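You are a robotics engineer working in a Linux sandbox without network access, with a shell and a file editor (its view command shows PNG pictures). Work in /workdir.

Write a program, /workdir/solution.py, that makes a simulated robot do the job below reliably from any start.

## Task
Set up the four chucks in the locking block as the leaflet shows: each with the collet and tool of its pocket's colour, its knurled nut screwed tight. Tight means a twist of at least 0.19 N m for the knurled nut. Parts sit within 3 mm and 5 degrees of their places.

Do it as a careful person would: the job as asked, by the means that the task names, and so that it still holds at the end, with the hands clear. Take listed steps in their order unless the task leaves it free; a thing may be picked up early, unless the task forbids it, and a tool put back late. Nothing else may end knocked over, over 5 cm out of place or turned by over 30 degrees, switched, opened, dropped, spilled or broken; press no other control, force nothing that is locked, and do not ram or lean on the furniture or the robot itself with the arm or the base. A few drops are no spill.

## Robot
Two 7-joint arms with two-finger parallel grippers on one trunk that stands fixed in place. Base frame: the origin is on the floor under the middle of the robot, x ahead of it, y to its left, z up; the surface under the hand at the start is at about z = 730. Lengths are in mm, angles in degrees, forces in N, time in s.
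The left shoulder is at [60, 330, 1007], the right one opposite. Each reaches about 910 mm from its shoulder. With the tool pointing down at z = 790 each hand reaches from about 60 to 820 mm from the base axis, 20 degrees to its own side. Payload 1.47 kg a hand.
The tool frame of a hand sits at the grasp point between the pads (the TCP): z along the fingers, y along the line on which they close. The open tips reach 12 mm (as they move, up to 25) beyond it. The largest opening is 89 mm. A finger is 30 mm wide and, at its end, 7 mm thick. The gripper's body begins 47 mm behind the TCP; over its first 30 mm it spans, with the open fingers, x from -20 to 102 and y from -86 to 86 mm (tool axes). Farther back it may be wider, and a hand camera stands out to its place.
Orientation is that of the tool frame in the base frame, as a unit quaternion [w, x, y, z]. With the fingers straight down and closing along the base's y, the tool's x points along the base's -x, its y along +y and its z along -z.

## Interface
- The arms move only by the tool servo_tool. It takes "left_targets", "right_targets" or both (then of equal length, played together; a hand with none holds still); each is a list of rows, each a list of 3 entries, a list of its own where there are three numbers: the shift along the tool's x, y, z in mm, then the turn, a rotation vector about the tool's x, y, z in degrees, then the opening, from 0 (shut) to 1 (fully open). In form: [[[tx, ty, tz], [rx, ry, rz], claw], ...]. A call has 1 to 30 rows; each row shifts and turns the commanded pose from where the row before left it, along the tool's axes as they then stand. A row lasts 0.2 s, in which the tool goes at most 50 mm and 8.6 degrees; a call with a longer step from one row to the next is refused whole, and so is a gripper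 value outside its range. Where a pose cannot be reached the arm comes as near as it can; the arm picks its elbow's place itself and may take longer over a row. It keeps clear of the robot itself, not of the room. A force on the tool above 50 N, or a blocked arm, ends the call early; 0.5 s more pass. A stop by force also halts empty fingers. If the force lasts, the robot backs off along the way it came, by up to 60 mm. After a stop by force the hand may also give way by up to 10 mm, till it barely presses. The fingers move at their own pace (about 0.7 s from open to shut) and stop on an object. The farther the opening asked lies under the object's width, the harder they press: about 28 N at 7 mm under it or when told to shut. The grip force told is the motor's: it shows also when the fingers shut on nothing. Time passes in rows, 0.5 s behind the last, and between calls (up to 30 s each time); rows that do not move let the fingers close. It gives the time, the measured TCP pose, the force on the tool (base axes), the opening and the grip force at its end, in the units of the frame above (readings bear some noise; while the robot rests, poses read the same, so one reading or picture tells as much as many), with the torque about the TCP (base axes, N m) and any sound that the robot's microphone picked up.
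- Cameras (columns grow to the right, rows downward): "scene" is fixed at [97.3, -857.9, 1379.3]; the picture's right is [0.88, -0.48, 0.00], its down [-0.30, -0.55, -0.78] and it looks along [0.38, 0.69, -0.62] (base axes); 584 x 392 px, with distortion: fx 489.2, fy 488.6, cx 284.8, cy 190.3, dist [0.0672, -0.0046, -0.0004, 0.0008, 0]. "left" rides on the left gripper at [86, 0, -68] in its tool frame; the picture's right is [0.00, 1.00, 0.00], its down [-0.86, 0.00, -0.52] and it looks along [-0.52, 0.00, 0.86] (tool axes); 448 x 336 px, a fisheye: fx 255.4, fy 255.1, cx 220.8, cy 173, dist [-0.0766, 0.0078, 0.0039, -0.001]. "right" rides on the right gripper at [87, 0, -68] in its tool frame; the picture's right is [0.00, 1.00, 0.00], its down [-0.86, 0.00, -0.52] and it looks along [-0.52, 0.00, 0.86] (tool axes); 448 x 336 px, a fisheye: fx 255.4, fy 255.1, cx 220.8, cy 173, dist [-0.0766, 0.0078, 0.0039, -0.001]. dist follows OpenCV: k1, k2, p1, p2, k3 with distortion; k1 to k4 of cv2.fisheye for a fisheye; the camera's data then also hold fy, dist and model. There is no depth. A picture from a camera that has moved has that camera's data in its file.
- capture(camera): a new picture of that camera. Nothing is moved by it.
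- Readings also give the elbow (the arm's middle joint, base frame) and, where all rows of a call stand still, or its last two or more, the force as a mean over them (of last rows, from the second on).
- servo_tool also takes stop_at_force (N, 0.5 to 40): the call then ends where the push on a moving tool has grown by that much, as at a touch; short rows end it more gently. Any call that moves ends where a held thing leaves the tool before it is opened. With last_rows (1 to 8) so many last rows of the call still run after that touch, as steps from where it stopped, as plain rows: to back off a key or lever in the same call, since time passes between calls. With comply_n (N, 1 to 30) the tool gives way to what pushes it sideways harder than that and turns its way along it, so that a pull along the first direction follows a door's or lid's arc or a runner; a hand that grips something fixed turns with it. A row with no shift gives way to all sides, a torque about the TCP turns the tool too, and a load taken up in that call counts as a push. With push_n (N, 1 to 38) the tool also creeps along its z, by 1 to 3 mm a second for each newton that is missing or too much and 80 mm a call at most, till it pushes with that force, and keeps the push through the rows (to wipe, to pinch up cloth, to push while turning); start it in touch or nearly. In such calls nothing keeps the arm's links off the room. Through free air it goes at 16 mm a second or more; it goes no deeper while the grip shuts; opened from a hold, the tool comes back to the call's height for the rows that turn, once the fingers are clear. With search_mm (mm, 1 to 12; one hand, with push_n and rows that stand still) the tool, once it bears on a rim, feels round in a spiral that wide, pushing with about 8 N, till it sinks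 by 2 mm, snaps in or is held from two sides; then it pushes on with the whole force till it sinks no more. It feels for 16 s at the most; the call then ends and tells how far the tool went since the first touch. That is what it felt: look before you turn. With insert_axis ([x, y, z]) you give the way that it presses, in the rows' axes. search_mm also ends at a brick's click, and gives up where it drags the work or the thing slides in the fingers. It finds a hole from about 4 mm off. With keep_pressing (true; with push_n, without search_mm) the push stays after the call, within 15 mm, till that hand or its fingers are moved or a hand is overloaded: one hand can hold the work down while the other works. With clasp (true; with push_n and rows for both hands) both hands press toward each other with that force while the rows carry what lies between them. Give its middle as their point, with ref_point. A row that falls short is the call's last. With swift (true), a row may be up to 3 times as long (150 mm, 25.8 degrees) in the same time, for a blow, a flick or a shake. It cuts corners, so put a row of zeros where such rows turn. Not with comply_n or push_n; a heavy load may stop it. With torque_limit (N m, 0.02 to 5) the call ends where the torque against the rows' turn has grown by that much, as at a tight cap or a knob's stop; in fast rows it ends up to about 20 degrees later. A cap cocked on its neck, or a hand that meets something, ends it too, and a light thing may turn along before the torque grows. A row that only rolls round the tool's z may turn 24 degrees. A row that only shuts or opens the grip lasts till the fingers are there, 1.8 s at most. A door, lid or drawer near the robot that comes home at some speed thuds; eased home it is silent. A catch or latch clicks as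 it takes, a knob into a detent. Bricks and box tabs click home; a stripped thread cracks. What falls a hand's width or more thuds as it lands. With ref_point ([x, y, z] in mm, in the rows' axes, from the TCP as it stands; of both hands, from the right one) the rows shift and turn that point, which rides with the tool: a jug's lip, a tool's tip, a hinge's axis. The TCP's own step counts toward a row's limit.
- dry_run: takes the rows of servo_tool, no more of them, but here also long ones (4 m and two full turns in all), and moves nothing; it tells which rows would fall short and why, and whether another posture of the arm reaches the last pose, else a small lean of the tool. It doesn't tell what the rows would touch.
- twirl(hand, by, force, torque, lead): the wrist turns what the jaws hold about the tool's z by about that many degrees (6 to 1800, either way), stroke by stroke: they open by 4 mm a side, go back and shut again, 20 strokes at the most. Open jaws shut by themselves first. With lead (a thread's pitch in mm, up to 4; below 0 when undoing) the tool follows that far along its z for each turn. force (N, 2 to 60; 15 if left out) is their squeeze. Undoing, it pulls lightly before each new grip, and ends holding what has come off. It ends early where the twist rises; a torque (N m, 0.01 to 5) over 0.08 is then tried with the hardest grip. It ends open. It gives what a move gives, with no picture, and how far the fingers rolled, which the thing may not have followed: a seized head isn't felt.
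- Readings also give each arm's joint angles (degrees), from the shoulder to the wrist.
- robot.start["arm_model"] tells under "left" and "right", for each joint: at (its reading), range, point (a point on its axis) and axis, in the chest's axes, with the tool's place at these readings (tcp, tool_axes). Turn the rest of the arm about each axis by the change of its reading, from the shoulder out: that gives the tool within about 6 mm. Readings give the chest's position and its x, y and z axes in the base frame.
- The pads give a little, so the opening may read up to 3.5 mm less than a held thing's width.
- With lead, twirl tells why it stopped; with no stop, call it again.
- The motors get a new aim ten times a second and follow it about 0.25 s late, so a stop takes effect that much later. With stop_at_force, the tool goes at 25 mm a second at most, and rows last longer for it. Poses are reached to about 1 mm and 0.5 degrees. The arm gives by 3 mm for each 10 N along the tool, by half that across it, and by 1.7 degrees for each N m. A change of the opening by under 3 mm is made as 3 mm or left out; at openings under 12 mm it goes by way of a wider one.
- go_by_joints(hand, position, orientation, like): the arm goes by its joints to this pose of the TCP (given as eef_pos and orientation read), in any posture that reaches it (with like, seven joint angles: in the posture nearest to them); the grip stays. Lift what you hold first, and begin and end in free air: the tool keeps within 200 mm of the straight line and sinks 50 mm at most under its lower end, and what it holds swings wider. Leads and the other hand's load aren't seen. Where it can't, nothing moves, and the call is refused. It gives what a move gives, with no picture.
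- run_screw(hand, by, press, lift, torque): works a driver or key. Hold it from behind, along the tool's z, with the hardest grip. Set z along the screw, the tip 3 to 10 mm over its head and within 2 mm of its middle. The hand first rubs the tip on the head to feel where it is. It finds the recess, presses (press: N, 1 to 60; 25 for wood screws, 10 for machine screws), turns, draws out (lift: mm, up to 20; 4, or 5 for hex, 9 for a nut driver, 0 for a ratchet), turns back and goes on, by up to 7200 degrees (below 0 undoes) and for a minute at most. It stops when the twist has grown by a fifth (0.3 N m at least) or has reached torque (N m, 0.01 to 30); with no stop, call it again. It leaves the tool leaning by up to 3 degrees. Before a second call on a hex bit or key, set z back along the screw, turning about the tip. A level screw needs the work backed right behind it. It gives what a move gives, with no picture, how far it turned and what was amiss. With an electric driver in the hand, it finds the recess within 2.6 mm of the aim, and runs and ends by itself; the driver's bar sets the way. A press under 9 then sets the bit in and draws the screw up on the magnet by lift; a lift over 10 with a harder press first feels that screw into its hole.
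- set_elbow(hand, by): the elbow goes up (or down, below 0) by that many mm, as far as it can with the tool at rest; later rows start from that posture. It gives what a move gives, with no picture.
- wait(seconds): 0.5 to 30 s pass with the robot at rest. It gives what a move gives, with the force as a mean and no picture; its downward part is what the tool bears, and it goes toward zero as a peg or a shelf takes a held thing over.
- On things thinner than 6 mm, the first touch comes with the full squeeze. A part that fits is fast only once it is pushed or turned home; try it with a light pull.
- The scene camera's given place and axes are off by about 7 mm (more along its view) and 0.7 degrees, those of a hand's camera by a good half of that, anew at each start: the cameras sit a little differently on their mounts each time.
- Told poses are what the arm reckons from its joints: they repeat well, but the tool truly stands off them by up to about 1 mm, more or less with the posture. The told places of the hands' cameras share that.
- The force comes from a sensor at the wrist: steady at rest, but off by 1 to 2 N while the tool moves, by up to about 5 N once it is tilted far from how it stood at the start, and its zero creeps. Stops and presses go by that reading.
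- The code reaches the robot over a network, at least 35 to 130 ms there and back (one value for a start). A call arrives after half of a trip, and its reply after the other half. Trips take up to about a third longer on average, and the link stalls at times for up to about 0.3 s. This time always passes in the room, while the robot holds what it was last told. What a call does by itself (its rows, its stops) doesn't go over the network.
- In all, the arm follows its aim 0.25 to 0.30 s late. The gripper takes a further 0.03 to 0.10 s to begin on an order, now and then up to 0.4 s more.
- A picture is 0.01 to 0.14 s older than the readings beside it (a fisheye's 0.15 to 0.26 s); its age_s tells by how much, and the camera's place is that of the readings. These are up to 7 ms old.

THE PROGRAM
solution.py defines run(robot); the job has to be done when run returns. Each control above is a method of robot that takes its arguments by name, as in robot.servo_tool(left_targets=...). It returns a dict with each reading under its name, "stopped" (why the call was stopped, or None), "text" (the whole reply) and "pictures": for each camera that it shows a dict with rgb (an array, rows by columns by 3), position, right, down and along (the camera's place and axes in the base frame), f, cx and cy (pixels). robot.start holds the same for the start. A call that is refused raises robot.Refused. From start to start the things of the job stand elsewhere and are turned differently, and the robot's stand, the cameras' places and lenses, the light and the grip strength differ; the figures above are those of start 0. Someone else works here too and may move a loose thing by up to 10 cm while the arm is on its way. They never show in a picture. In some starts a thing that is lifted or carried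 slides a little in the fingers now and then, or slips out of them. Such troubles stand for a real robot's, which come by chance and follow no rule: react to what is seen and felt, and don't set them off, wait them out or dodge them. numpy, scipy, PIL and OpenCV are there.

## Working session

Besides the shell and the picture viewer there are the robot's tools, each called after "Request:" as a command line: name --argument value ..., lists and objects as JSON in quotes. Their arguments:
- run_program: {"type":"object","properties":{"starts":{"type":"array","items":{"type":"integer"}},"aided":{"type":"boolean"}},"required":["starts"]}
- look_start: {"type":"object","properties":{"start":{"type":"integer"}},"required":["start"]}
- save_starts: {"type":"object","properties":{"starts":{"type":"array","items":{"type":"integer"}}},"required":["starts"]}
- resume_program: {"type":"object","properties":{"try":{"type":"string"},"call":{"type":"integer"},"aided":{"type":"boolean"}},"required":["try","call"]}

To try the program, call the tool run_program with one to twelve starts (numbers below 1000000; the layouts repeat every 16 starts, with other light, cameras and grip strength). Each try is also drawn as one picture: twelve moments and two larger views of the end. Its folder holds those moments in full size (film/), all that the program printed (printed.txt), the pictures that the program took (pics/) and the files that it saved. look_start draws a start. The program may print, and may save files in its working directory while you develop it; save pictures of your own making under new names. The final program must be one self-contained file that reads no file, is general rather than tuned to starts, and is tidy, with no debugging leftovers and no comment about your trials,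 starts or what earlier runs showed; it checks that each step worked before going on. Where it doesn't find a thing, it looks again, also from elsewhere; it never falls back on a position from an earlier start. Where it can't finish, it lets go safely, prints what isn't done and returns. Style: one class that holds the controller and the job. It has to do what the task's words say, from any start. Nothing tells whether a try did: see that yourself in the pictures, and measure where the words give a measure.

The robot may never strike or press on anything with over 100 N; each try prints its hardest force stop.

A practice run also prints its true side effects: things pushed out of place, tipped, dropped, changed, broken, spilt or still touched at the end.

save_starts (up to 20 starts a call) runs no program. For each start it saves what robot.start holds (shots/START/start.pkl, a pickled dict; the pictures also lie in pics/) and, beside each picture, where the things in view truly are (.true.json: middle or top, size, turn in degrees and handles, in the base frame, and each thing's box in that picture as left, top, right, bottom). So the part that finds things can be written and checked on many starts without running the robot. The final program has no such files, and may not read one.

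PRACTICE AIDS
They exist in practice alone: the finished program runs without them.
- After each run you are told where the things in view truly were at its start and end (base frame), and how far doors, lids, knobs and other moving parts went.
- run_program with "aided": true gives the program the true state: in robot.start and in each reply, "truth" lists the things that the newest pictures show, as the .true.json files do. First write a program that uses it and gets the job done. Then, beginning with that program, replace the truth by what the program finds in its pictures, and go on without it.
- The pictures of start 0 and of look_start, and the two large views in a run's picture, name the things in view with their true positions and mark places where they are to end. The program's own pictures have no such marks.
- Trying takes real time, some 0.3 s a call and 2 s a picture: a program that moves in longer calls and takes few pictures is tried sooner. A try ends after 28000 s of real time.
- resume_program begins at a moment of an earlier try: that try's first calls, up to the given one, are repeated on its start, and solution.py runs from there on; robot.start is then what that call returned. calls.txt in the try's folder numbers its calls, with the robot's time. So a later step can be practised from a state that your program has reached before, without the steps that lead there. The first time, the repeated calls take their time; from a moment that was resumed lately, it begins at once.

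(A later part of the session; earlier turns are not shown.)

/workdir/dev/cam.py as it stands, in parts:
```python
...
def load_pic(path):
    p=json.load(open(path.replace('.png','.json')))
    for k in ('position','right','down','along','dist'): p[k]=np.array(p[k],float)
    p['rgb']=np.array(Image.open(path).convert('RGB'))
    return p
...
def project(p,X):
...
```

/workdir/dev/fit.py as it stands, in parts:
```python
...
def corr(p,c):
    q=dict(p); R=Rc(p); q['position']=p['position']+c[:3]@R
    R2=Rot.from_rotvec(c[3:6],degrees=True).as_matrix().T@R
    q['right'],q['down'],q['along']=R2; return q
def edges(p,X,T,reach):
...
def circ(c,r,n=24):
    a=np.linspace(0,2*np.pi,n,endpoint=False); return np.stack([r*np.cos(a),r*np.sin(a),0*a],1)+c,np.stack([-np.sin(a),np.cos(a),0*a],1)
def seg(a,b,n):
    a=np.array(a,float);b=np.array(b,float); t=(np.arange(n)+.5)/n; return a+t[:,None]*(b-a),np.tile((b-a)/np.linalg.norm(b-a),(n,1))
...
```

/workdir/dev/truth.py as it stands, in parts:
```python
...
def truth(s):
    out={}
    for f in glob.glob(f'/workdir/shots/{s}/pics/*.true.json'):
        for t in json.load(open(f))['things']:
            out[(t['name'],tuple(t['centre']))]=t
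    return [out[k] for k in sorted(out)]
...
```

```bash
cd /workdir; cat dev/fit.py dev/m1.py dev/e9.py dev/truth.py dev/mont.py dev/mk.sh; ls runs runs/013_start0 runs/013_start0/pics
```

```text
from cam import *
import glob
from scipy.optimize import least_squares
from scipy.spatial.transform import Rotation as Rot
from scipy.ndimage import map_coordinates, gaussian_filter
def corr(p,c):
    q=dict(p); R=Rc(p); q['position']=p['position']+c[:3]@R
    R2=Rot.from_rotvec(c[3:6],degrees=True).as_matrix().T@R
    q['right'],q['down'],q['along']=R2; return q
def edges(p,X,T,reach):
    uv=project(p,X); t=project(p,X+0.1*T)-uv; t/=np.linalg.norm(t,axis=1,keepdims=True); n=np.stack([-t[:,1],t[:,0]],1)
    if 'sm' not in p: p['sm']=cv2.GaussianBlur(p['rgb'].astype(np.float32),(0,0),0.8)
    s=np.arange(-reach-1,reach+1.01,0.5)
    g=(uv[:,None]+s[None,:,None]*n[:,None]).astype(np.float32)
    prof=cv2.remap(p['sm'],g[...,0],g[...,1],cv2.INTER_CUBIC,borderMode=cv2.BORDER_REPLICATE)
    d=np.linalg.norm(prof[:,2:]-prof[:,:-2],axis=2); s=s[1:-1]
    k=np.clip(d[:,1:-1].argmax(1)+1,1,len(s)-2); i=np.arange(len(k))
    a,b,c=d[i,k-1],d[i,k],d[i,k+1]; off=s[k]+0.25*np.clip((a-c)/np.minimum(a-2*b+c,-1e-6),-2,2)
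    ok=(b>=a)&(b>=c)&(b>8)&(uv[:,0]>4)&(uv[:,0]<443)&(uv[:,1]>4)&(uv[:,1]<331)
    return uv+off[:,None]*n,n,ok
def circ(c,r,n=24):
    a=np.linspace(0,2*np.pi,n,endpoint=False); return np.stack([r*np.cos(a),r*np.sin(a),0*a],1)+c,np.stack([-np.sin(a),np.cos(a),0*a],1)
def seg(a,b,n):
    a=np.array(a,float);b=np.array(b,float); t=(np.arange(n)+.5)/n; return a+t[:,None]*(b-a),np.tile((b-a)/np.linalg.norm(b-a),(n,1))
def draw(p,X,f=2,col=(0,255,0),im=None):
    if im is None: im=cv2.resize(p['rgb'],None,fx=f,fy=f,interpolation=cv2.INTER_CUBIC)
    for u in project(p,X): cv2.circle(im,tuple(np.round(((u+.5)*f-.5)*16).astype(int)),10,col,-1,cv2.LINE_AA,4)
    return im
from fit import *
def model(m):
    x,y,z,yaw,pitch,r,hl,xb,xf,l0,lw=m; L=[]
    for k in range(4):
        yy=(k-1.5)*pitch
        X,T=circ([0,yy,0],r); ok=np.abs(X[:,0])<0.8*r; L.append((X[ok],T[ok]))
        L+= [seg([l0,yy-17,0],[l0,yy+17,0],6),seg([l0-2,yy-lw,0],[l0-7,yy-lw,0],2),seg([l0-2,yy+lw,0],[l0-7,yy+lw,0],2)]
    L+=[seg([xb,-150,0],[xb,150,0],30),seg([-35,hl,0],[35,hl,0],8),seg([-35,-hl,0],[35,-hl,0],8),seg([xf,-15,0],[xf,15,0],5),seg([xf,60,0],[xf,90,0],5),seg([xf,-60,0],[xf,-90,0],5)]
    X=np.vstack([l[0] for l in L]);T=np.vstack([l[1] for l in L])
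    R=Rot.from_euler('z',yaw,degrees=True).as_matrix()
    return X@R.T+[x,y,z],T@R.T
res={}
for hand in('right','left'):
  fs=sorted(glob.glob(f'../runs/005*/pics/*_{hand}.png'))[1:]
  P=[load_pic(f) for f in fs]
  v=np.array([489,-70,793,0,75,15.7,155,40,-40,-30.5,20,0,0,0,0,0,0.])
  for reach in (8,6,4,3,2,2):
    X,T=model(v[:11]); E=[edges(corr(p,v[11:]),X,T,reach) for p in P]
    def f(w):
        X,T=model(w[:11]); return np.concatenate([((project(corr(p,w[11:]),X)-e[0])*e[1]).sum(1)[e[2]] for p,e in zip(P,E)]+[w[11:14]/10,w[14:]/1])
    r=least_squares(f,v,loss='cauchy',f_scale=reach/5); v=r.x
  print(hand,np.round(v,2),np.median(np.abs(r.fun)))
  res[hand]=v[11:]
  for p,e in zip(P,E):
    X,T=model(v[:11])
    def g(w): return ((project(corr(p,v[11:]),X+[w[0],w[1],w[2]])-e[0])*e[1]).sum(1)[e[2]]
    r=least_squares(g,np.zeros(3),loss='cauchy',f_scale=0.4); print('   ',np.round(r.x,2),np.round(np.median(np.abs(r.fun)),2),end='')
  print()
pickle.dump(res,open('cal0.pkl','wb'))
def fk(model,q):
    """q (...,7) deg -> points (...,8,3), axes (...,7,3), R (...,3,3) in chest frame"""
    q=np.asarray(q,float); sh=q.shape[:-1]
    R=np.broadcast_to(np.eye(3),sh+(3,3)); t=np.zeros(sh+(3,)); pts=[];ax=[]
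    for i in range(7):
        a=np.array(model['axis'][i]); a=a/np.linalg.norm(a); c=np.array(model['point'][i])
        pts.append(R@c+t); ax.append(R@a)
        K=np.array([[0,-a[2],a[1]],[a[2],0,-a[0]],[-a[1],a[0],0]]); th=np.radians(q[...,i]-model['at'][i])[...,None,None]
        R=R@(np.eye(3)+np.sin(th)*K+(1-np.cos(th))*(K@K)); t=pts[-1]-R@c
    pts.append(R@np.array(model['tcp'])+t)
    return np.stack(pts,-2)+[0,0,1007],np.stack(ax,-2),R@np.array(model['tool_axes']).T
def ik(model,p,R,side,it=40):
    p=np.atleast_2d(p).astype(float); R=R.reshape(-1,3,3); n=len(p)
    az=np.degrees(np.arctan2(p[:,1]-side*330,p[:,0]-60))
    cam=R[:,:,0]; cy=np.degrees(np.arctan2(cam[:,1],cam[:,0]))
    q=np.tile([0,10,0,100,0,60,0.],(n,1)); q[:,0]=-side*az; q[:,6]=np.clip(side*((cy-az+180)%360-180),-160,160)
    lo,hi=np.array(model['range']).T
    for k in range(it):
        P,A,Q=fk(model,q)
        e=np.concatenate([(p-P[:,7])/300,Rot.from_matrix(R@Q.transpose(0,2,1)).as_rotvec()],1)
        J=np.concatenate([np.cross(A,P[:,7:8]-P[:,:7])/300,A],2).transpose(0,2,1)
        Ji=J.transpose(0,2,1)@np.linalg.inv(J@J.transpose(0,2,1)+1e-3*np.eye(6))
        b=np.zeros((n,7)); b[:,2]=-np.radians(q[:,2])*0.5*(k<it-8)
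        d=(Ji@(e-(J@b[...,None])[...,0])[...,None])[...,0]+b
        d*=np.minimum(1,0.4/np.abs(d).max(1,keepdims=True).clip(1e-9))
        q=np.clip(q+np.degrees(d),lo+3,hi-3)
    return q,np.linalg.norm(e,axis=1)*300
def run(robot):
    x=X(robot); M=robot.start['arm_model']
    T=robot.start['truth']; T=T['things'] if isinstance(T,dict) else T
    c=[t for t in T if t['name']=='edge finder'][0]['centre']; B=np.array([c[0]-40,c[1]+255,797.])
    def gj(h,p,R):
        q,e=ik(M[h],np.array(p),R,1 if h=='left' else -1)
        if e[0]>1 or q[0,3]<15: print('far',h,p); return False
        try: x.upd(robot.go_by_joints(hand=h,position=[float(v) for v in p],orientation=Rq(R),like=q[0].tolist()))
        except robot.Refused as E: print('REFUSED',E); return False
        return True
    def look(h,pt,d,turn,out):
        s=1 if h=='left' else -1
        az=np.degrees(np.arctan2(pt[1]-330*s,pt[0]-60))
        R=rz(az)@ry(-out)@rz(180+s*turn)@DOWN
        p=np.array(pt)-(R@[-0.52,0,0.857])*d-R@CAM
        if gj(h,p,R): robot.wait(seconds=0.5); x.cap(h)
    x.claw={'left':0,'right':0}
    gj('left',[150,560,1000],down(240))
    for h,s in (('right',-1),('left',1)):
        for dx,dy in ((-120,330),(70,330),(70,110),(-120,110)):
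            look(h,[B[0]+dx,B[1]+s*dy,730],330,0,30)
        for turn,out in ((0,5),(80,15),(155,10),(-80,15),(-155,10)):
            look(h,B+[0,s*75,0],230,turn,out)
        gj(h,[150,560*s,1000],down(240*s))
import json,glob,sys
def truth(s):
    out={}
    for f in glob.glob(f'/workdir/shots/{s}/pics/*.true.json'):
        for t in json.load(open(f))['things']:
            out[(t['name'],tuple(t['centre']))]=t
    return [out[k] for k in sorted(out)]
if __name__=='__main__':
    for s in range(16):
        print('== start',s)
        for t in truth(s):
            print('  ',t['name'],t['centre'],t['size'],t['yaw'],t['tilt'],t['foot_top_z'],{k:v for k,v in t.items() if k not in('name','centre','size','yaw','tilt','foot_top_z','box')} or '')
import sys,cv2,numpy as np,glob
def mont(files,out,cols=3,scale=1.0,crop=None):
    ims=[]
    for f in files:
        im=cv2.imread(f)
        if crop: im=im[crop[1]:crop[3],crop[0]:crop[2]]
        im=cv2.resize(im,None,fx=scale,fy=scale,interpolation=cv2.INTER_CUBIC)
        cv2.putText(im,f.split('/')[-1][:-4],(3,14),0,0.5,(0,255,255),1)
        ims.append(im)
    H=max(i.shape[0] for i in ims);W=max(i.shape[1] for i in ims)
    rows=(len(ims)+cols-1)//cols
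    M=np.zeros((rows*H,cols*W,3),np.uint8)
    for k,i in enumerate(ims): M[k//cols*H:k//cols*H+i.shape[0],k%cols*W:k%cols*W+i.shape[1]]=i
    cv2.imwrite(out,M)
if __name__=='__main__':
    import argparse
    a=argparse.ArgumentParser(); a.add_argument('files',nargs='+'); a.add_argument('-c',type=int,default=3); a.add_argument('-s',type=float,default=1); a.add_argument('-k',type=int,nargs=4); a.add_argument('-o',default='/workdir/dev/t.png')
    a=a.parse_args(); mont(a.files,a.o,a.c,a.s,a.k)
#!/bin/bash
cat /workdir/dev/xlib.py /workdir/dev/$1 > /workdir/solution.py
runs:
002_start1
003_start0
004_start0
005_start0
006_start0
007_start0
008_start0
009_start0
010_start0
011_start0
012_start1
012_start2
012_start3
012_start4
013_start0
013_start10
013_start11
013_start12
013_start13
013_start14
013_start15
013_start5
013_start6
013_start7
013_start8
013_start9

runs/013_start0:
calls.txt
film
film.png
pics
printed.txt
solution.py

runs/013_start0/pics:
000_left.json
000_left.png
000_right.json
000_right.png
000_scene.json
000_scene.png
005_right.json
005_right.png
008_right.json
008_right.png
012_right.json
012_right.png
015_right.json
015_right.png
019_right.json
019_right.png
022_right.json
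022_right.png
026_right.json
026_right.png
030_right.json
030_right.png
034_right.json
034_right.png
039_left.json
039_left.png
042_left.json
042_left.png
046_left.json
046_left.png
049_left.json
049_left.png
053_left.json
053_left.png
056_left.json
056_left.png
060_left.json
060_left.png
064_left.json
064_left.png
067_left.json
067_left.png
```

```bash
cd /workdir; python dev/mont.py runs/013_start0/pics/0[0-9][0-9]_right.png -c 4 -s 1 -o dev/t.png; python dev/mont.py runs/013_start11/pics/0[0-9][0-9]_left.png -c 4 -s 1 -o dev/t2.png; python - <<'E'
import sys; sys.path.insert(0,'dev')
from truth import truth
for s in (0,11):
    for t in truth(s): print(s,t['name'],t['centre'],t['size'],t['yaw'],t['tilt'],t['foot_top_z'])
E
```

```text
0 blue collet [601.0, 140.0, 759.0] [25.0, 25.0, 34.0] 23.0 0 [742.0, 776.0]
0 collet chuck [306.0, 266.0, 788.0] [46.0, 43.0, 92.0] 93.0 0 [742.0, 834.0]
0 collet chuck [320.0, -81.0, 788.0] [46.0, 43.0, 92.0] 142.0 0 [742.0, 834.0]
0 collet chuck [378.0, 18.0, 788.0] [46.0, 43.0, 92.0] -18.0 0 [742.0, 834.0]
0 collet chuck [591.0, 55.0, 788.0] [46.0, 43.0, 92.0] 125.0 0 [742.0, 834.0]
0 edge finder [529.0, -325.0, 781.0] [10.0, 10.0, 78.0] -90.0 0 [742.0, 820.0]
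0 green collet [373.0, 130.0, 759.0] [25.0, 25.0, 34.0] -14.0 0 [742.0, 776.0]
0 knurled nut [321.0, -466.0, 753.0] [42.0, 42.0, 22.0] -29.0 0 [742.0, 764.0]
0 knurled nut [330.0, -189.0, 753.0] [42.0, 42.0, 22.0] 13.0 0 [742.0, 764.0]
0 knurled nut [450.0, -269.0, 753.0] [42.0, 42.0, 22.0] 124.0 0 [742.0, 764.0]
0 knurled nut [591.0, -179.0, 753.0] [42.0, 42.0, 22.0] -54.0 0 [742.0, 764.0]
0 reamer [529.0, -425.0, 789.0] [8.0, 8.0, 94.0] -90.0 0 [742.0, 836.0]
0 red collet [304.0, 209.0, 759.0] [25.0, 25.0, 34.0] 66.0 0 [742.0, 776.0]
0 spot drill [529.0, -275.0, 783.0] [12.0, 12.0, 82.0] -90.0 0 [742.0, 824.0]
0 twist drill [529.0, -375.0, 788.0] [6.0, 6.0, 92.0] -90.0 0 [742.0, 834.0]
0 yellow collet [387.0, -202.0, 759.0] [25.0, 25.0, 34.0] 56.0 0 [742.0, 776.0]
11 blue collet [379.0, 72.0, 759.0] [25.0, 25.0, 34.0] -109.0 0 [742.0, 776.0]
11 collet chuck [439.0, 410.0, 791.0] [46.0, 43.0, 92.0] -90.0 0 [745.0, 837.0]
11 collet chuck [449.0, 491.0, 776.0] [46.0, 43.0, 92.0] -76.0 0 [730.0, 822.0]
11 collet chuck [478.0, 500.0, 754.0] [46.0, 43.0, 92.0] -169.0 93 [724.0, 783.0]
11 collet chuck [608.0, 361.0, 788.0] [46.0, 43.0, 92.0] 67.0 0 [742.0, 834.0]
11 edge finder [529.0, -175.0, 781.0] [10.0, 10.0, 78.0] -90.0 0 [742.0, 820.0]
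11 green collet [381.0, 189.0, 759.0] [25.0, 25.0, 34.0] 55.0 0 [742.0, 776.0]
11 knurled nut [287.0, -287.0, 748.0] [42.0, 42.0, 22.0] -167.0 24 [728.0, 769.0]
11 knurled nut [352.0, -138.0, 753.0] [42.0, 42.0, 22.0] -21.0 0 [742.0, 764.0]
11 knurled nut [459.0, -182.0, 753.0] [42.0, 42.0, 22.0] -48.0 0 [742.0, 764.0]
11 knurled nut [602.0, -116.0, 753.0] [42.0, 42.0, 22.0] 174.0 0 [742.0, 764.0]
11 reamer [529.0, -275.0, 789.0] [8.0, 8.0, 94.0] -90.0 0 [742.0, 836.0]
11 red collet [306.0, 93.0, 759.0] [25.0, 25.0, 34.0] -174.0 0 [742.0, 776.0]
11 spot drill [529.0, -125.0, 783.0] [12.0, 12.0, 82.0] -90.0 0 [742.0, 824.0]
11 twist drill [529.0, -225.0, 788.0] [6.0, 6.0, 92.0] -90.0 0 [742.0, 834.0]
11 yellow collet [279.0, 210.0, 741.0] [25.0, 25.0, 34.0] 73.0 82 [722.0, 759.0]
```

View /workdir/dev/t.png

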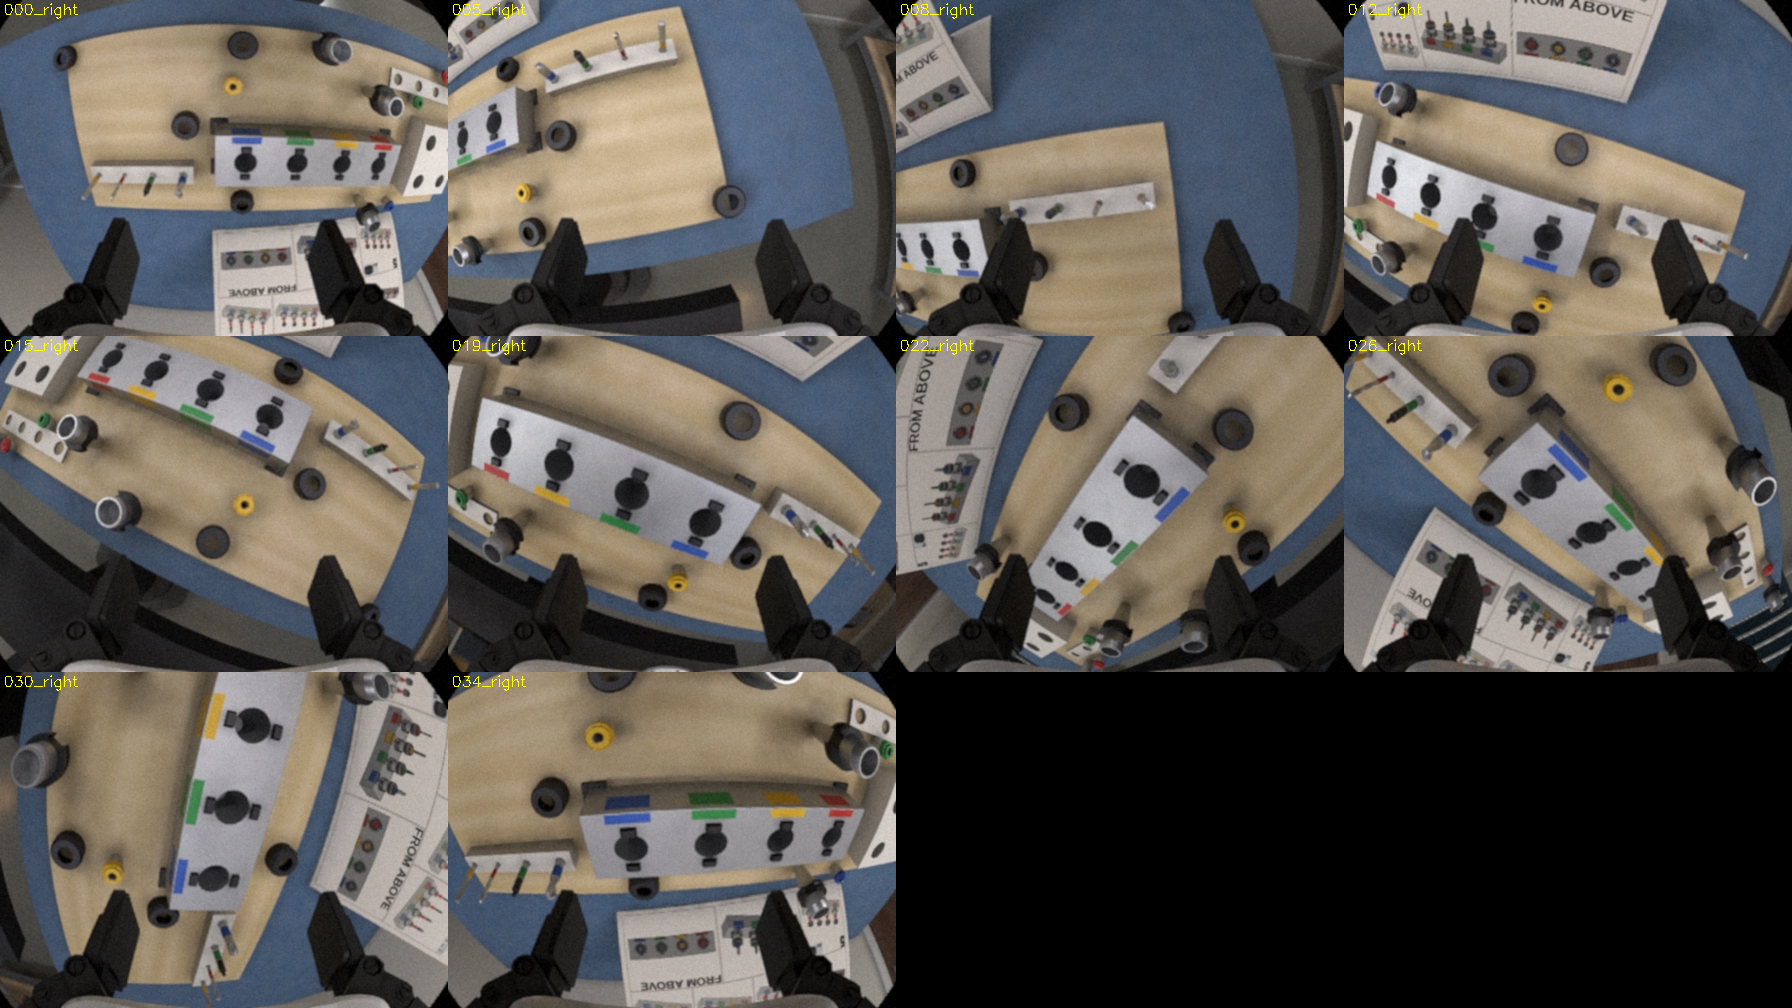

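View /workdir/dev/t2.png

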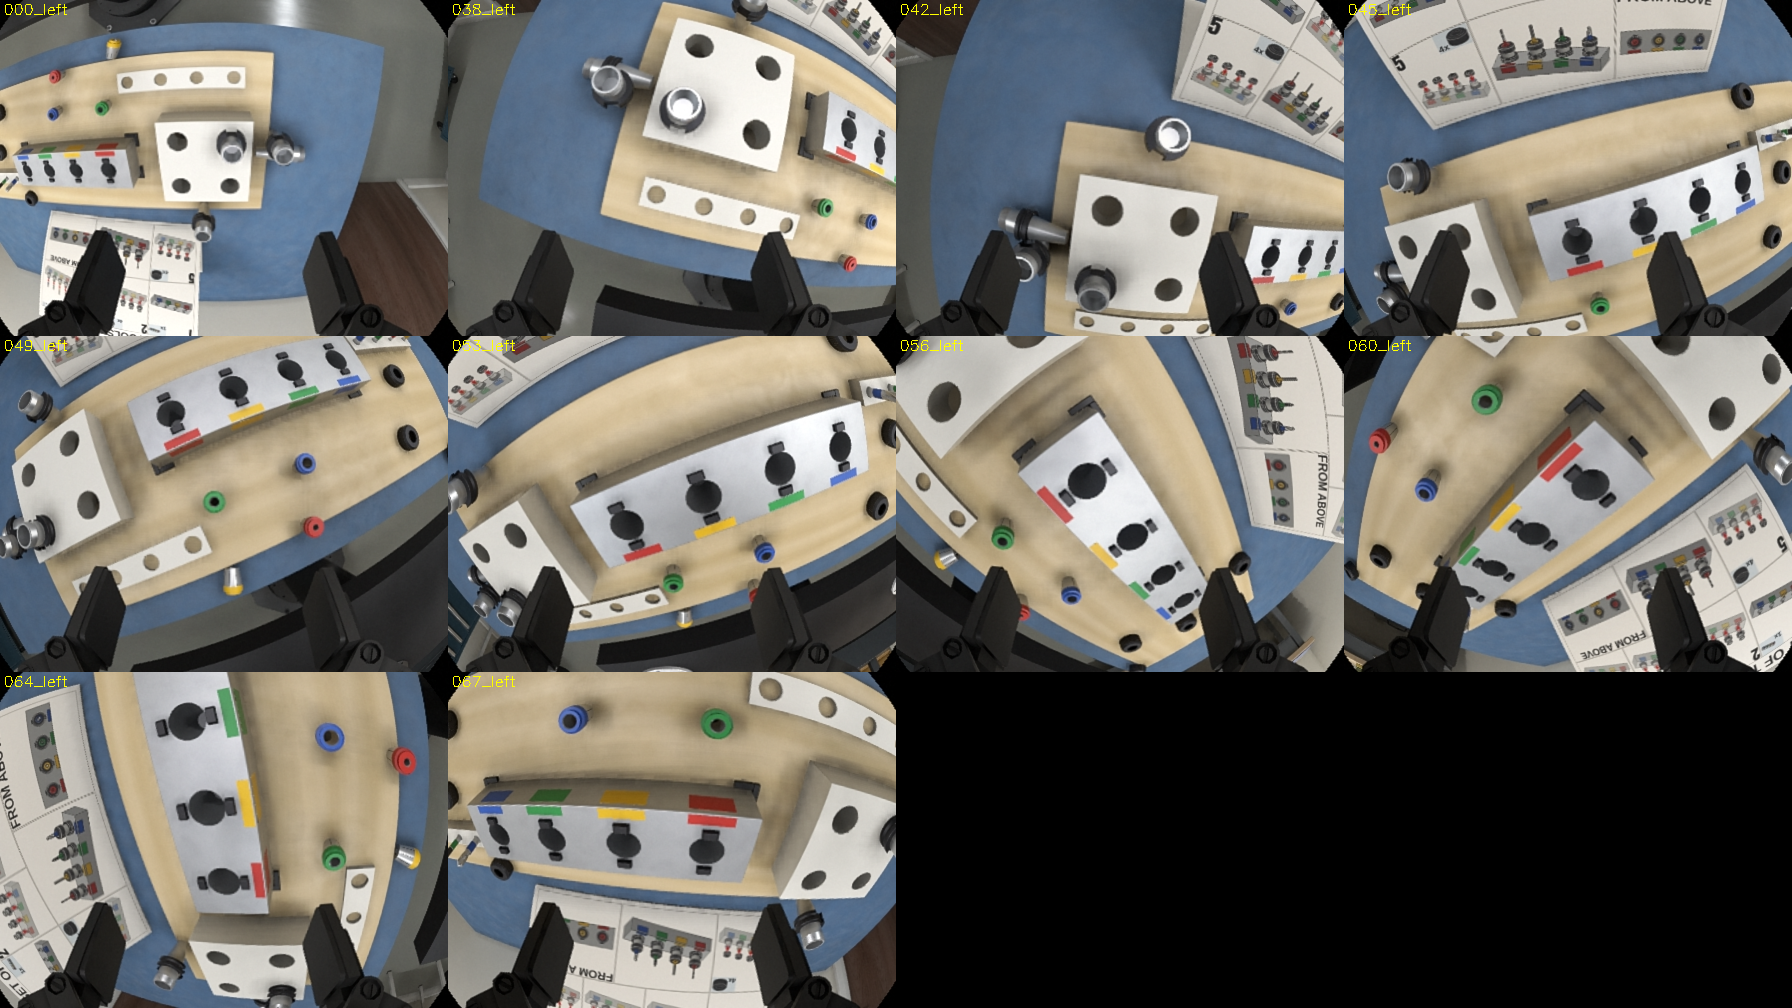

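```bash
cd /workdir/dev; cat > c1.py <<'E'
from fit import *
from truth import truth
import os
def rundir(s): return f'/workdir/runs/012_start{s}' if s in (1,2,3,4) else f'/workdir/runs/013_start{s}'
def model(m):
    x,y,z,yaw,r,hl,xb,l0,lw=m; L=[]
    for k in range(4):
        yy=(k-1.5)*75
        X,T=circ([0,yy,0],r); ok=np.abs(X[:,0])<0.8*r; L.append((X[ok],T[ok]))
        L+= [seg([l0,yy-17,0],[l0,yy+17,0],6),seg([l0-2,yy-lw,0],[l0-7,yy-lw,0],2),seg([l0-2,yy+lw,0],[l0-7,yy+lw,0],2)]
    L+=[seg([xb,-150,0],[xb,150,0],30),seg([-35,hl,0],[35,hl,0],8),seg([-35,-hl,0],[35,-hl,0],8),seg([-xb,-15,0],[-xb,15,0],5),seg([-xb,60,0],[-xb,90,0],5),seg([-xb,-60,0],[-xb,-90,0],5)]
    X=np.vstack([l[0] for l in L]);T=np.vstack([l[1] for l in L])
    R=Rot.from_euler('z',yaw,degrees=True).as_matrix()
    return X@R.T+[x,y,z],T@R.T
if __name__=='__main__':
  np.set_printoptions(suppress=True,linewidth=200)
  out={}
  for s in range(16):
    c=[t for t in truth(s) if t['name']=='edge finder'][0]['centre']; B=np.array([c[0]-40,c[1]+255,797.])
    P=[(h,load_pic(f)) for h,hand in enumerate(('left','right')) for f in sorted(glob.glob(rundir(s)+f'/pics/*_{hand}.png'))]
    v=np.r_[B,0,15.9,155,40,-29.4,20,np.zeros(12)]
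    for reach in (8,6,4,3,2,2):
        X,T=model(v[:9]); E=[edges(corr(p,v[9+6*h:15+6*h]),X,T,reach) for h,p in P]
        def f(w):
            X,T=model(w[:9]); return np.concatenate([((project(corr(p,w[9+6*h:15+6*h]),X)-e[0])*e[1]).sum(1)[e[2]] for (h,p),e in zip(P,E)]+[w[9:]/([10]*3+[1]*3+[10]*3+[1]*3),(w[4:9]-[15.9,155,40,-29.4,20])*(100 if reach>3 else 0)])
        r=least_squares(f,v,loss='cauchy',f_scale=reach/5); v=r.x
    print(s,np.round(v[:3]-B,1),np.round(v[3:9],2),np.round(v[9:],1),np.round(np.median(np.abs(r.fun)),2))
    out[s]=v
  pickle.dump(out,open('cal16.pkl','wb'))
E
time python c1.py
```

```text
0 [-0.6  0.4 -0.2] [  0.19  15.68 154.73  39.59 -28.97  19.82] [ 3.2 -0.6 -7.3 -0.5  0.2 -0.2 -2.4  0.  -4.8  0.1  0.3 -0.7] 0.23
1 [-0.6 -0.2  1.8] [  0.17  15.76 154.31  39.54 -28.84  19.88] [ 1.6  1.6 -5.8 -0.1  0.  -0.3  2.  -0.2 -3.2 -0.1  0.1 -0.2] 0.26
2 [-0.8  0.2 -1.7] [  0.1   15.85 154.77  39.61 -28.86  19.95] [ 3.6 -3.3  2.5  0.2 -0.2  0.   4.5 -1.4 -5.5 -0.1  0.   0.4] 0.24
3 [-0.2 -0.1  0. ] [ -0.02  15.83 154.68  39.61 -28.94  19.92] [ 2.2  1.4  5.5  0.1 -0.2 -0.2 -0.6  0.5 10.6  0.   0.4  0.4] 0.18
4 [ 0.2 -0.6 -1. ] [  0.11  15.89 154.77  39.55 -28.9   19.99] [  1.    0.4 -11.9   0.   -0.1  -0.1  -2.8   3.1   3.2  -0.3   0.1  -0.1] 0.19
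5 [-0.1 -0.4  0.5] [ -0.21  15.89 154.61  39.55 -28.85  19.98] [ 1.1  2.7 -5.8 -0.5  0.1 -0.  -0.7  1.2  4.3  0.1  0.2  0.5] 0.19
6 [ 0.  -0.3  0.8] [  0.1   15.68 154.47  39.59 -28.99  19.84] [ 2.7  3.5 -3.4  0.  -0.2 -0.7  0.3  2.8 -5.4  0.2  0.5 -0.4] 0.2
7 [ 0.3  1.  -1.5] [  0.    15.77 154.86  39.61 -28.96  19.92] [ 1.9 -0.3  1.2 -0.3 -0.3  0.1  4.1  3.8  2.8 -0.2  0.1 -0.1] 0.24
8 [-0.1 -0.7 -1.5] [ -0.05  15.71 155.13  39.69 -29.    19.95] [ 3.4  1.9  0.7  0.1 -0.1 -0.1 -2.5  2.2 -2.5  0.3 -0.1  0.3] 0.22
9 [ 0.6 -0.1  0.5] [ -0.15  15.68 154.4   39.59 -29.    19.87] [ 1.8 -1.4  4.2 -0.3 -0.4  0.3  3.6  1.6 -2.8 -0.3 -0.1  0. ] 0.21
10 [ 0.5 -0.4 -0.2] [ -0.34  15.61 154.51  39.6  -29.01  19.8 ] [ 4.9  0.  -7.5 -0.5 -0.2  0.   2.6 -0.1 -1.7  0.1 -0.   0.6] 0.28
11 [ 0.4 -0.6 -0.1] [  0.11  15.75 154.63  39.64 -28.98  19.88] [ 3.4 -5.3  5.4 -0.7  0.2  0.   3.7 -1.7 -7.9  0.2  0.2 -0.4] 0.21
12 [ 0.3 -0.1  1.5] [ -0.14  15.73 154.32  39.59 -28.88  19.88] [ 2.7  0.7 -5.3  0.3  0.2 -0.   0.9  5.6 -9.3  0.3 -0.2  0.5] 0.25
13 [-0.1  0.  -0.7] [ -0.05  15.71 154.75  39.59 -29.02  19.89] [ 0.8 -1.3  2.3  0.   0.2  0.2  1.7  2.7  1.9 -0.3  0.1  0.3] 0.18
14 [-0.1 -0.3  1. ] [ -0.13  15.82 154.41  39.53 -28.88  19.91] [ 1.6 -1.3 10.1 -0.4  0.1  0.1  0.4  1.2  2.4 -0.3 -0.3 -0. ] 0.24
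15 [-0.3 -0.3  1.2] [  0.15  15.67 154.58  39.64 -28.86  19.88] [-3.9 -1.1 -0.5 -0.1  0.3 -0.4 -0.8 -0.6  1.   0.3 -0.4  0. ] 0.21
real	0m58.388s
user	1m40.941s
sys	0m0.564s
```

```bash
cd /workdir/dev; cat > c2.py <<'E'
from c1 import *
cal=pickle.load(open('cal16.pkl','rb'))
def views(s):
    v=cal[s]; out=[]
    R=Rot.from_euler('z',v[3],degrees=True).as_matrix()
    for h,hand in enumerate(('left','right')):
        for f in sorted(glob.glob(rundir(s)+f'/pics/*_{hand}.png')):
            p=corr(load_pic(f),v[9+6*h:15+6*h])
            p['position']=(p['position']-v[:3])@R
            for k in('right','down','along'): p[k]=p[k]@R
            out.append(p)
    return out
def comp(P,x0,x1,y0,y1,z,res):
    xs=np.arange(x1,x0,-res); ys=np.arange(y1,y0,-res); X,Y=np.meshgrid(xs,ys,indexing='ij'); W=np.stack([X,Y,np.full_like(X,z)],-1); S=[]
    for p in P:
        uv=project(p,W).astype(np.float32); im=cv2.remap(p['rgb'],uv[...,0],uv[...,1],cv2.INTER_CUBIC).astype(np.float32)
        d=p['position']-W; ok=(uv[...,0]>0)&(uv[...,0]<447)&(uv[...,1]>0)&(uv[...,1]<250)&(d[...,2]>0.75*np.linalg.norm(d,axis=-1))
        im[~ok]=np.nan; S.append(im)
    im=np.nan_to_num(np.nanmedian(S,0)).astype(np.uint8)
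    for y in range(int(np.ceil(y0/50))*50,y1,50): cv2.putText(im,str(y),(int((y1-y)/res),10),0,0.35,(255,0,0)); cv2.line(im,(int((y1-y)/res),0),(int((y1-y)/res),20),(255,0,0))
    for x in range(int(np.ceil(x0/50))*50,x1,50): cv2.putText(im,str(x),(0,int((x1-x)/res)),0,0.35,(255,0,0)); cv2.line(im,(0,int((x1-x)/res)),(20,int((x1-x)/res)),(255,0,0))
    return im
if __name__=='__main__':
    import warnings; warnings.simplefilter('ignore')
    P=views(6)
    Image.fromarray(np.vstack([comp(P,-300,200,-560,560,-55,0.75),comp(P,-130,130,-560,560,0,0.75)])).save('t.png')
E
python c2.py
```

```text
(no output)
```

View /workdir/dev/t.png

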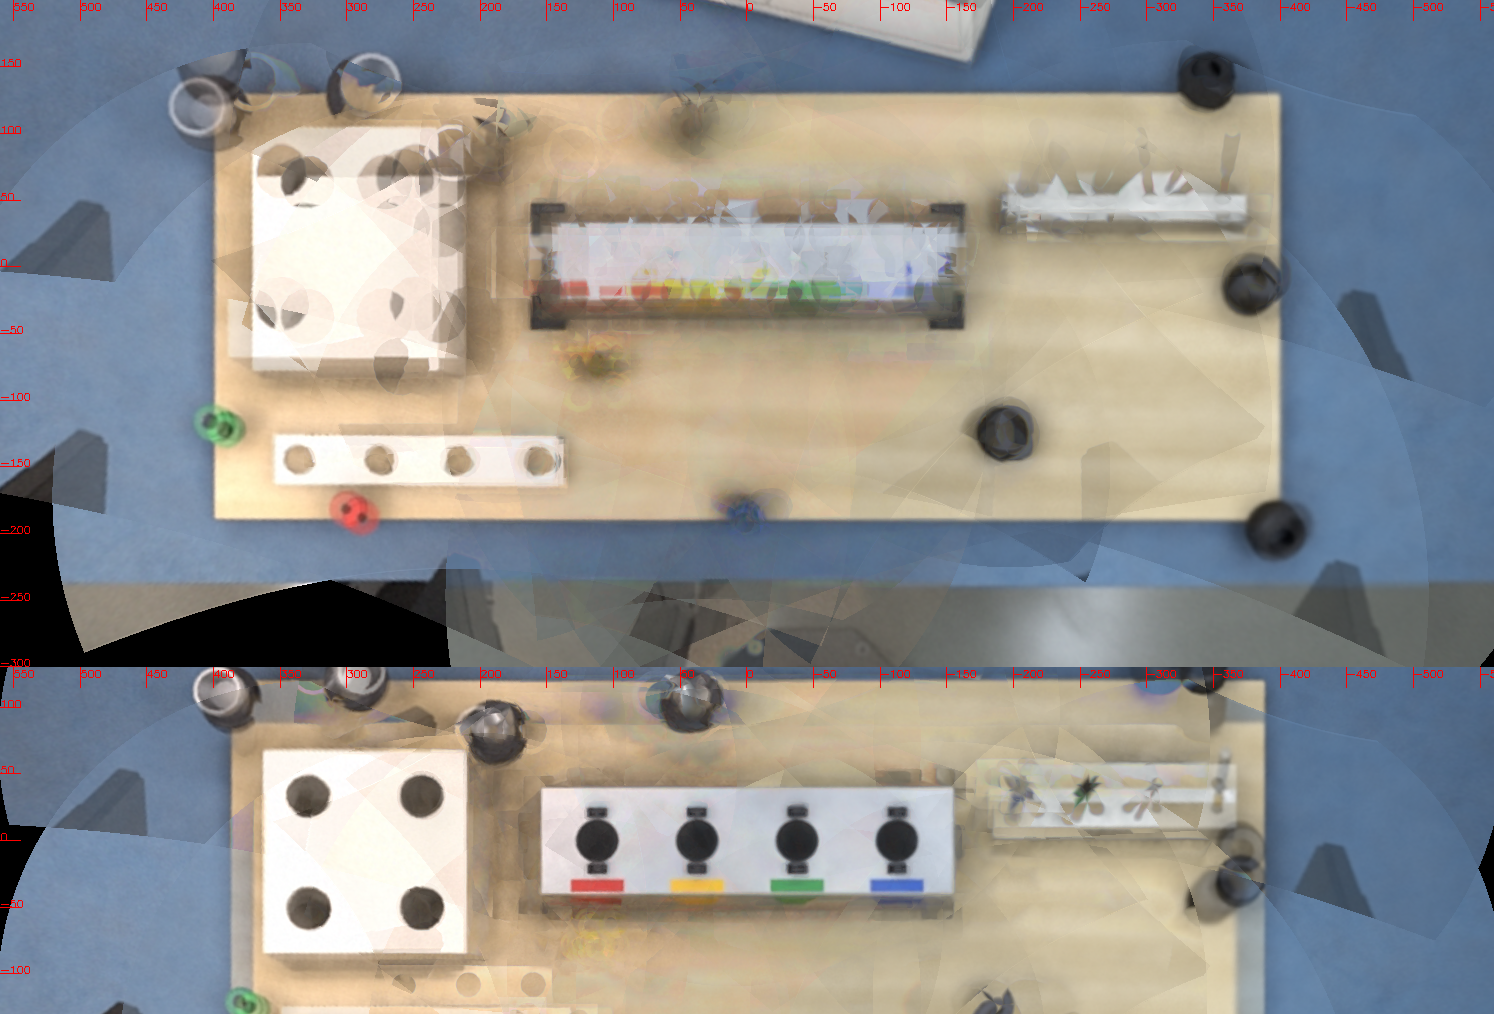

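```bash
cd /workdir/dev; cat > c3.py <<'E'
from c2 import *
np.set_printoptions(suppress=True,linewidth=200)
def box(m,holes):
    x0,x1,y0,y1,z,r=m; L=[seg([x0,y0,z],[x0,y1,z],20),seg([x1,y0,z],[x1,y1,z],20),seg([x0,y0,z],[x1,y0,z],10),seg([x0,y1,z],[x1,y1,z],10)]
    L+=[circ([a,b,z],r,12) for a,b in holes]
    return np.vstack([l[0] for l in L]),np.vstack([l[1] for l in L])
F={'board':([-190,130,-400,400,-55,1],[]),'stand':([-85,70,210,365,-3,16],[(a,b) for a in(-50,35) for b in(245,330)]),'strip':([-163,-127,137,353,-47,11],[(-145,155+60*k) for k in range(4)]),'rack':([25,55,-375,-185,-30,1],[])}
for s in (0,5,8,9,10,13):
    P=views(s); o=[]
    for n,(m,holes) in F.items():
        v=np.array(m,float)
        for reach in (6,4,3,2):
            X,T=box(v,holes); E=[edges(p,X,T,reach) for p in P]
            def f(w):
                X,T=box(w,holes); return np.concatenate([((project(p,X)-e[0])*e[1]).sum(1)[e[2]] for p,e in zip(P,E)])
            r=least_squares(f,v,loss='cauchy',f_scale=reach/5); v=r.x
        print(s,n,np.round(v,1),np.round(np.median(np.abs(r.fun)),2),'z abs',round(v[4]+cal[s][2],1))
E
python c3.py | sort -k2,2 -s; cd ..; python dev/mont.py runs/013_start{0,6,7,9,12,14}/pics/000_scene.png -c 3 -s 1
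```

```text
0 board [-189.5  129.7 -399.7  399.9  -54.6    1. ] 0.27 z abs 742.2
5 board [-189.2  129.9 -399.3  399.8  -54.6    1. ] 0.24 z abs 743.0
8 board [-189.7  129.3 -399.5  400.2  -53.9    1. ] 0.23 z abs 741.5
9 board [-189.5  129.6 -399.3  399.3  -54.5    1. ] 0.22 z abs 743.1
10 board [-189.2  129.6 -399.4  399.2  -54.4    1. ] 0.32 z abs 742.4
13 board [-189.3  129.7 -399.6  399.8  -54.2    1. ] 0.18 z abs 742.1
0 rack [  23.9   56.  -371.1 -188.9  -30.4    1. ] 0.29 z abs 766.4
5 rack [  24.4   56.4 -370.6 -189.   -30.3    1. ] 0.19 z abs 767.3
8 rack [  24.    56.  -371.1 -189.3  -30.2    1. ] 0.2 z abs 765.3
9 rack [  24.    56.2 -370.9 -188.7  -30.5    1. ] 0.26 z abs 767.0
10 rack [  24.2   56.3 -371.2 -188.9  -30.5    1. ] 0.39 z abs 766.3
13 rack [  24.1   56.3 -371.4 -189.2  -30.6    1. ] 0.2 z abs 765.7
0 stand [-83.7  69.1 211.  364.1  -2.9  16.3] 0.22 z abs 793.9
5 stand [-84.   69.1 211.1 364.2  -3.2  16.4] 0.24 z abs 794.4
8 stand [-84.3  68.9 211.4 364.5  -2.9  16.1] 0.28 z abs 792.6
9 stand [-84.3  68.8 210.8 363.8  -3.1  16.2] 0.26 z abs 794.4
10 stand [-84.4  69.3 210.6 363.8  -3.5  16. ] 0.29 z abs 793.3
13 stand [-84.1  69.1 211.1 364.2  -3.   16.2] 0.2 z abs 793.3
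0 strip [-162.8 -126.8  137.1  353.3  -46.9   10.7] 0.25 z abs 749.9
5 strip [-163.  -127.2  137.1  353.2  -47.7   10.8] 0.25 z abs 749.9
8 strip [-163.3 -127.2  137.3  353.4  -46.7   10.7] 0.26 z abs 748.7
9 strip [-163.1 -127.   136.6  352.5  -47.1   10.7] 0.24 z abs 750.4
10 strip [-163.  -126.9  136.7  352.4  -47.6   10.5] 0.36 z abs 749.2
13 strip [-163.  -127.   137.1  353.2  -47.1   10.7] 0.17 z abs 749.2
```

View /workdir/dev/t.png

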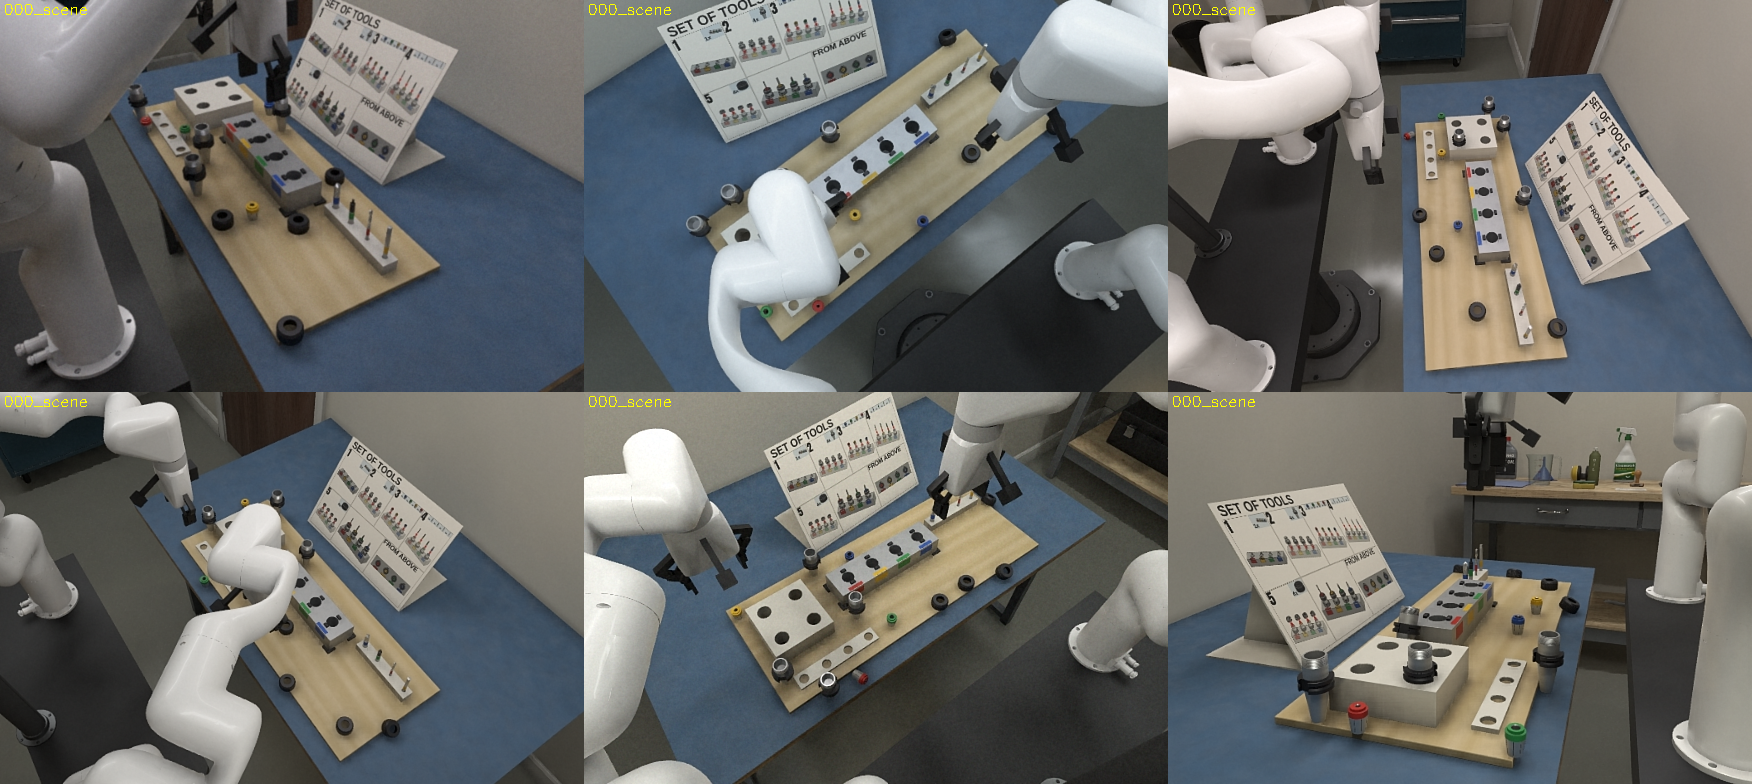

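```bash
cd /workdir; ls runs/006_start0/pics/*.png runs/007_start0/pics/*.png runs/009_start0/pics/*.png runs/010_start0/pics/*.png | grep -v 000_ | tr '\n' ' ' | sed 's#runs/##g; s#_start0/pics##g'; cat dev/m2.py | head -30; python dev/mont.py $(ls runs/006_start0/pics/*.png runs/007_start0/pics/*.png | grep -v 000_ | head -20) -c 5 -s 0.85
```

```text
006/014_left.png 006/016_left.png 006/018_left.png 006/021_left.png 006/028_right.png 006/032_right.png 006/038_left.png 006/042_left.png 006/048_left.png 006/050_left.png 006/058_right.png 006/062_right.png 006/068_left.png 006/072_left.png 007/014_right.png 007/026_right.png 007/030_right.png 007/034_right.png 007/039_right.png 007/044_left.png 007/046_left.png 009/041_right.png 009/046_right.png 009/049_right.png 009/054_right.png 009/059_right.png 009/065_right.png 009/068_right.png 009/070_right.png 010/060_right.png 010/069_right.png 010/075_right.png 010/078_right.png 010/080_right.png from fit import *
cal=pickle.load(open('cal0.pkl','rb'))
def side(p,c,W,z0,z1,res=0.125):
    d=np.array(c[:2])-p['position'][:2]; d/=np.linalg.norm(d); e=np.array([d[1],-d[0],0])
    u=np.arange(-W,W,res); z=np.arange(z1,z0,-res)
    X=np.array(c)+u[None,:,None]*e+z[:,None,None]*np.array([0,0,1.])
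    uv=project(p,X).astype(np.float32); im=cv2.remap(p['rgb'],uv[...,0],uv[...,1],cv2.INTER_CUBIC)
    im=(255*(im/255.)**0.6).astype(np.uint8)
    for k in range(int(np.ceil(z0/5))*5,int(z1),5):
        y=int((z1-k)/res); cv2.line(im,(0,y),(25 if k%10==0 else 10,y),(255,255,0),1)
        if k%10==0: cv2.putText(im,str(k),(26,y+4),0,0.4,(255,255,0),1)
    for k in range(-W,W,5):
        x=int((k+W)/res); cv2.line(im,(x,0),(x,20 if k%10==0 else 8),(255,255,0),1)
    return im
if __name__=='__main__':
    L=lambda n:corr(load_pic(glob.glob(f'../runs/006*/pics/{n}_right.png')[0]),cal['right'])
    ims=[side(L('028'),[590,61,930.5],30,-10,100),side(L('032'),[590.5,60,931],30,-10,100),side(L('058'),[590,59,981],30,-10,100),side(L('062'),[590,60,982],30,-10,100)]
    cv2.imwrite('t.png',np.hstack(ims)[:,:,::-1])
```

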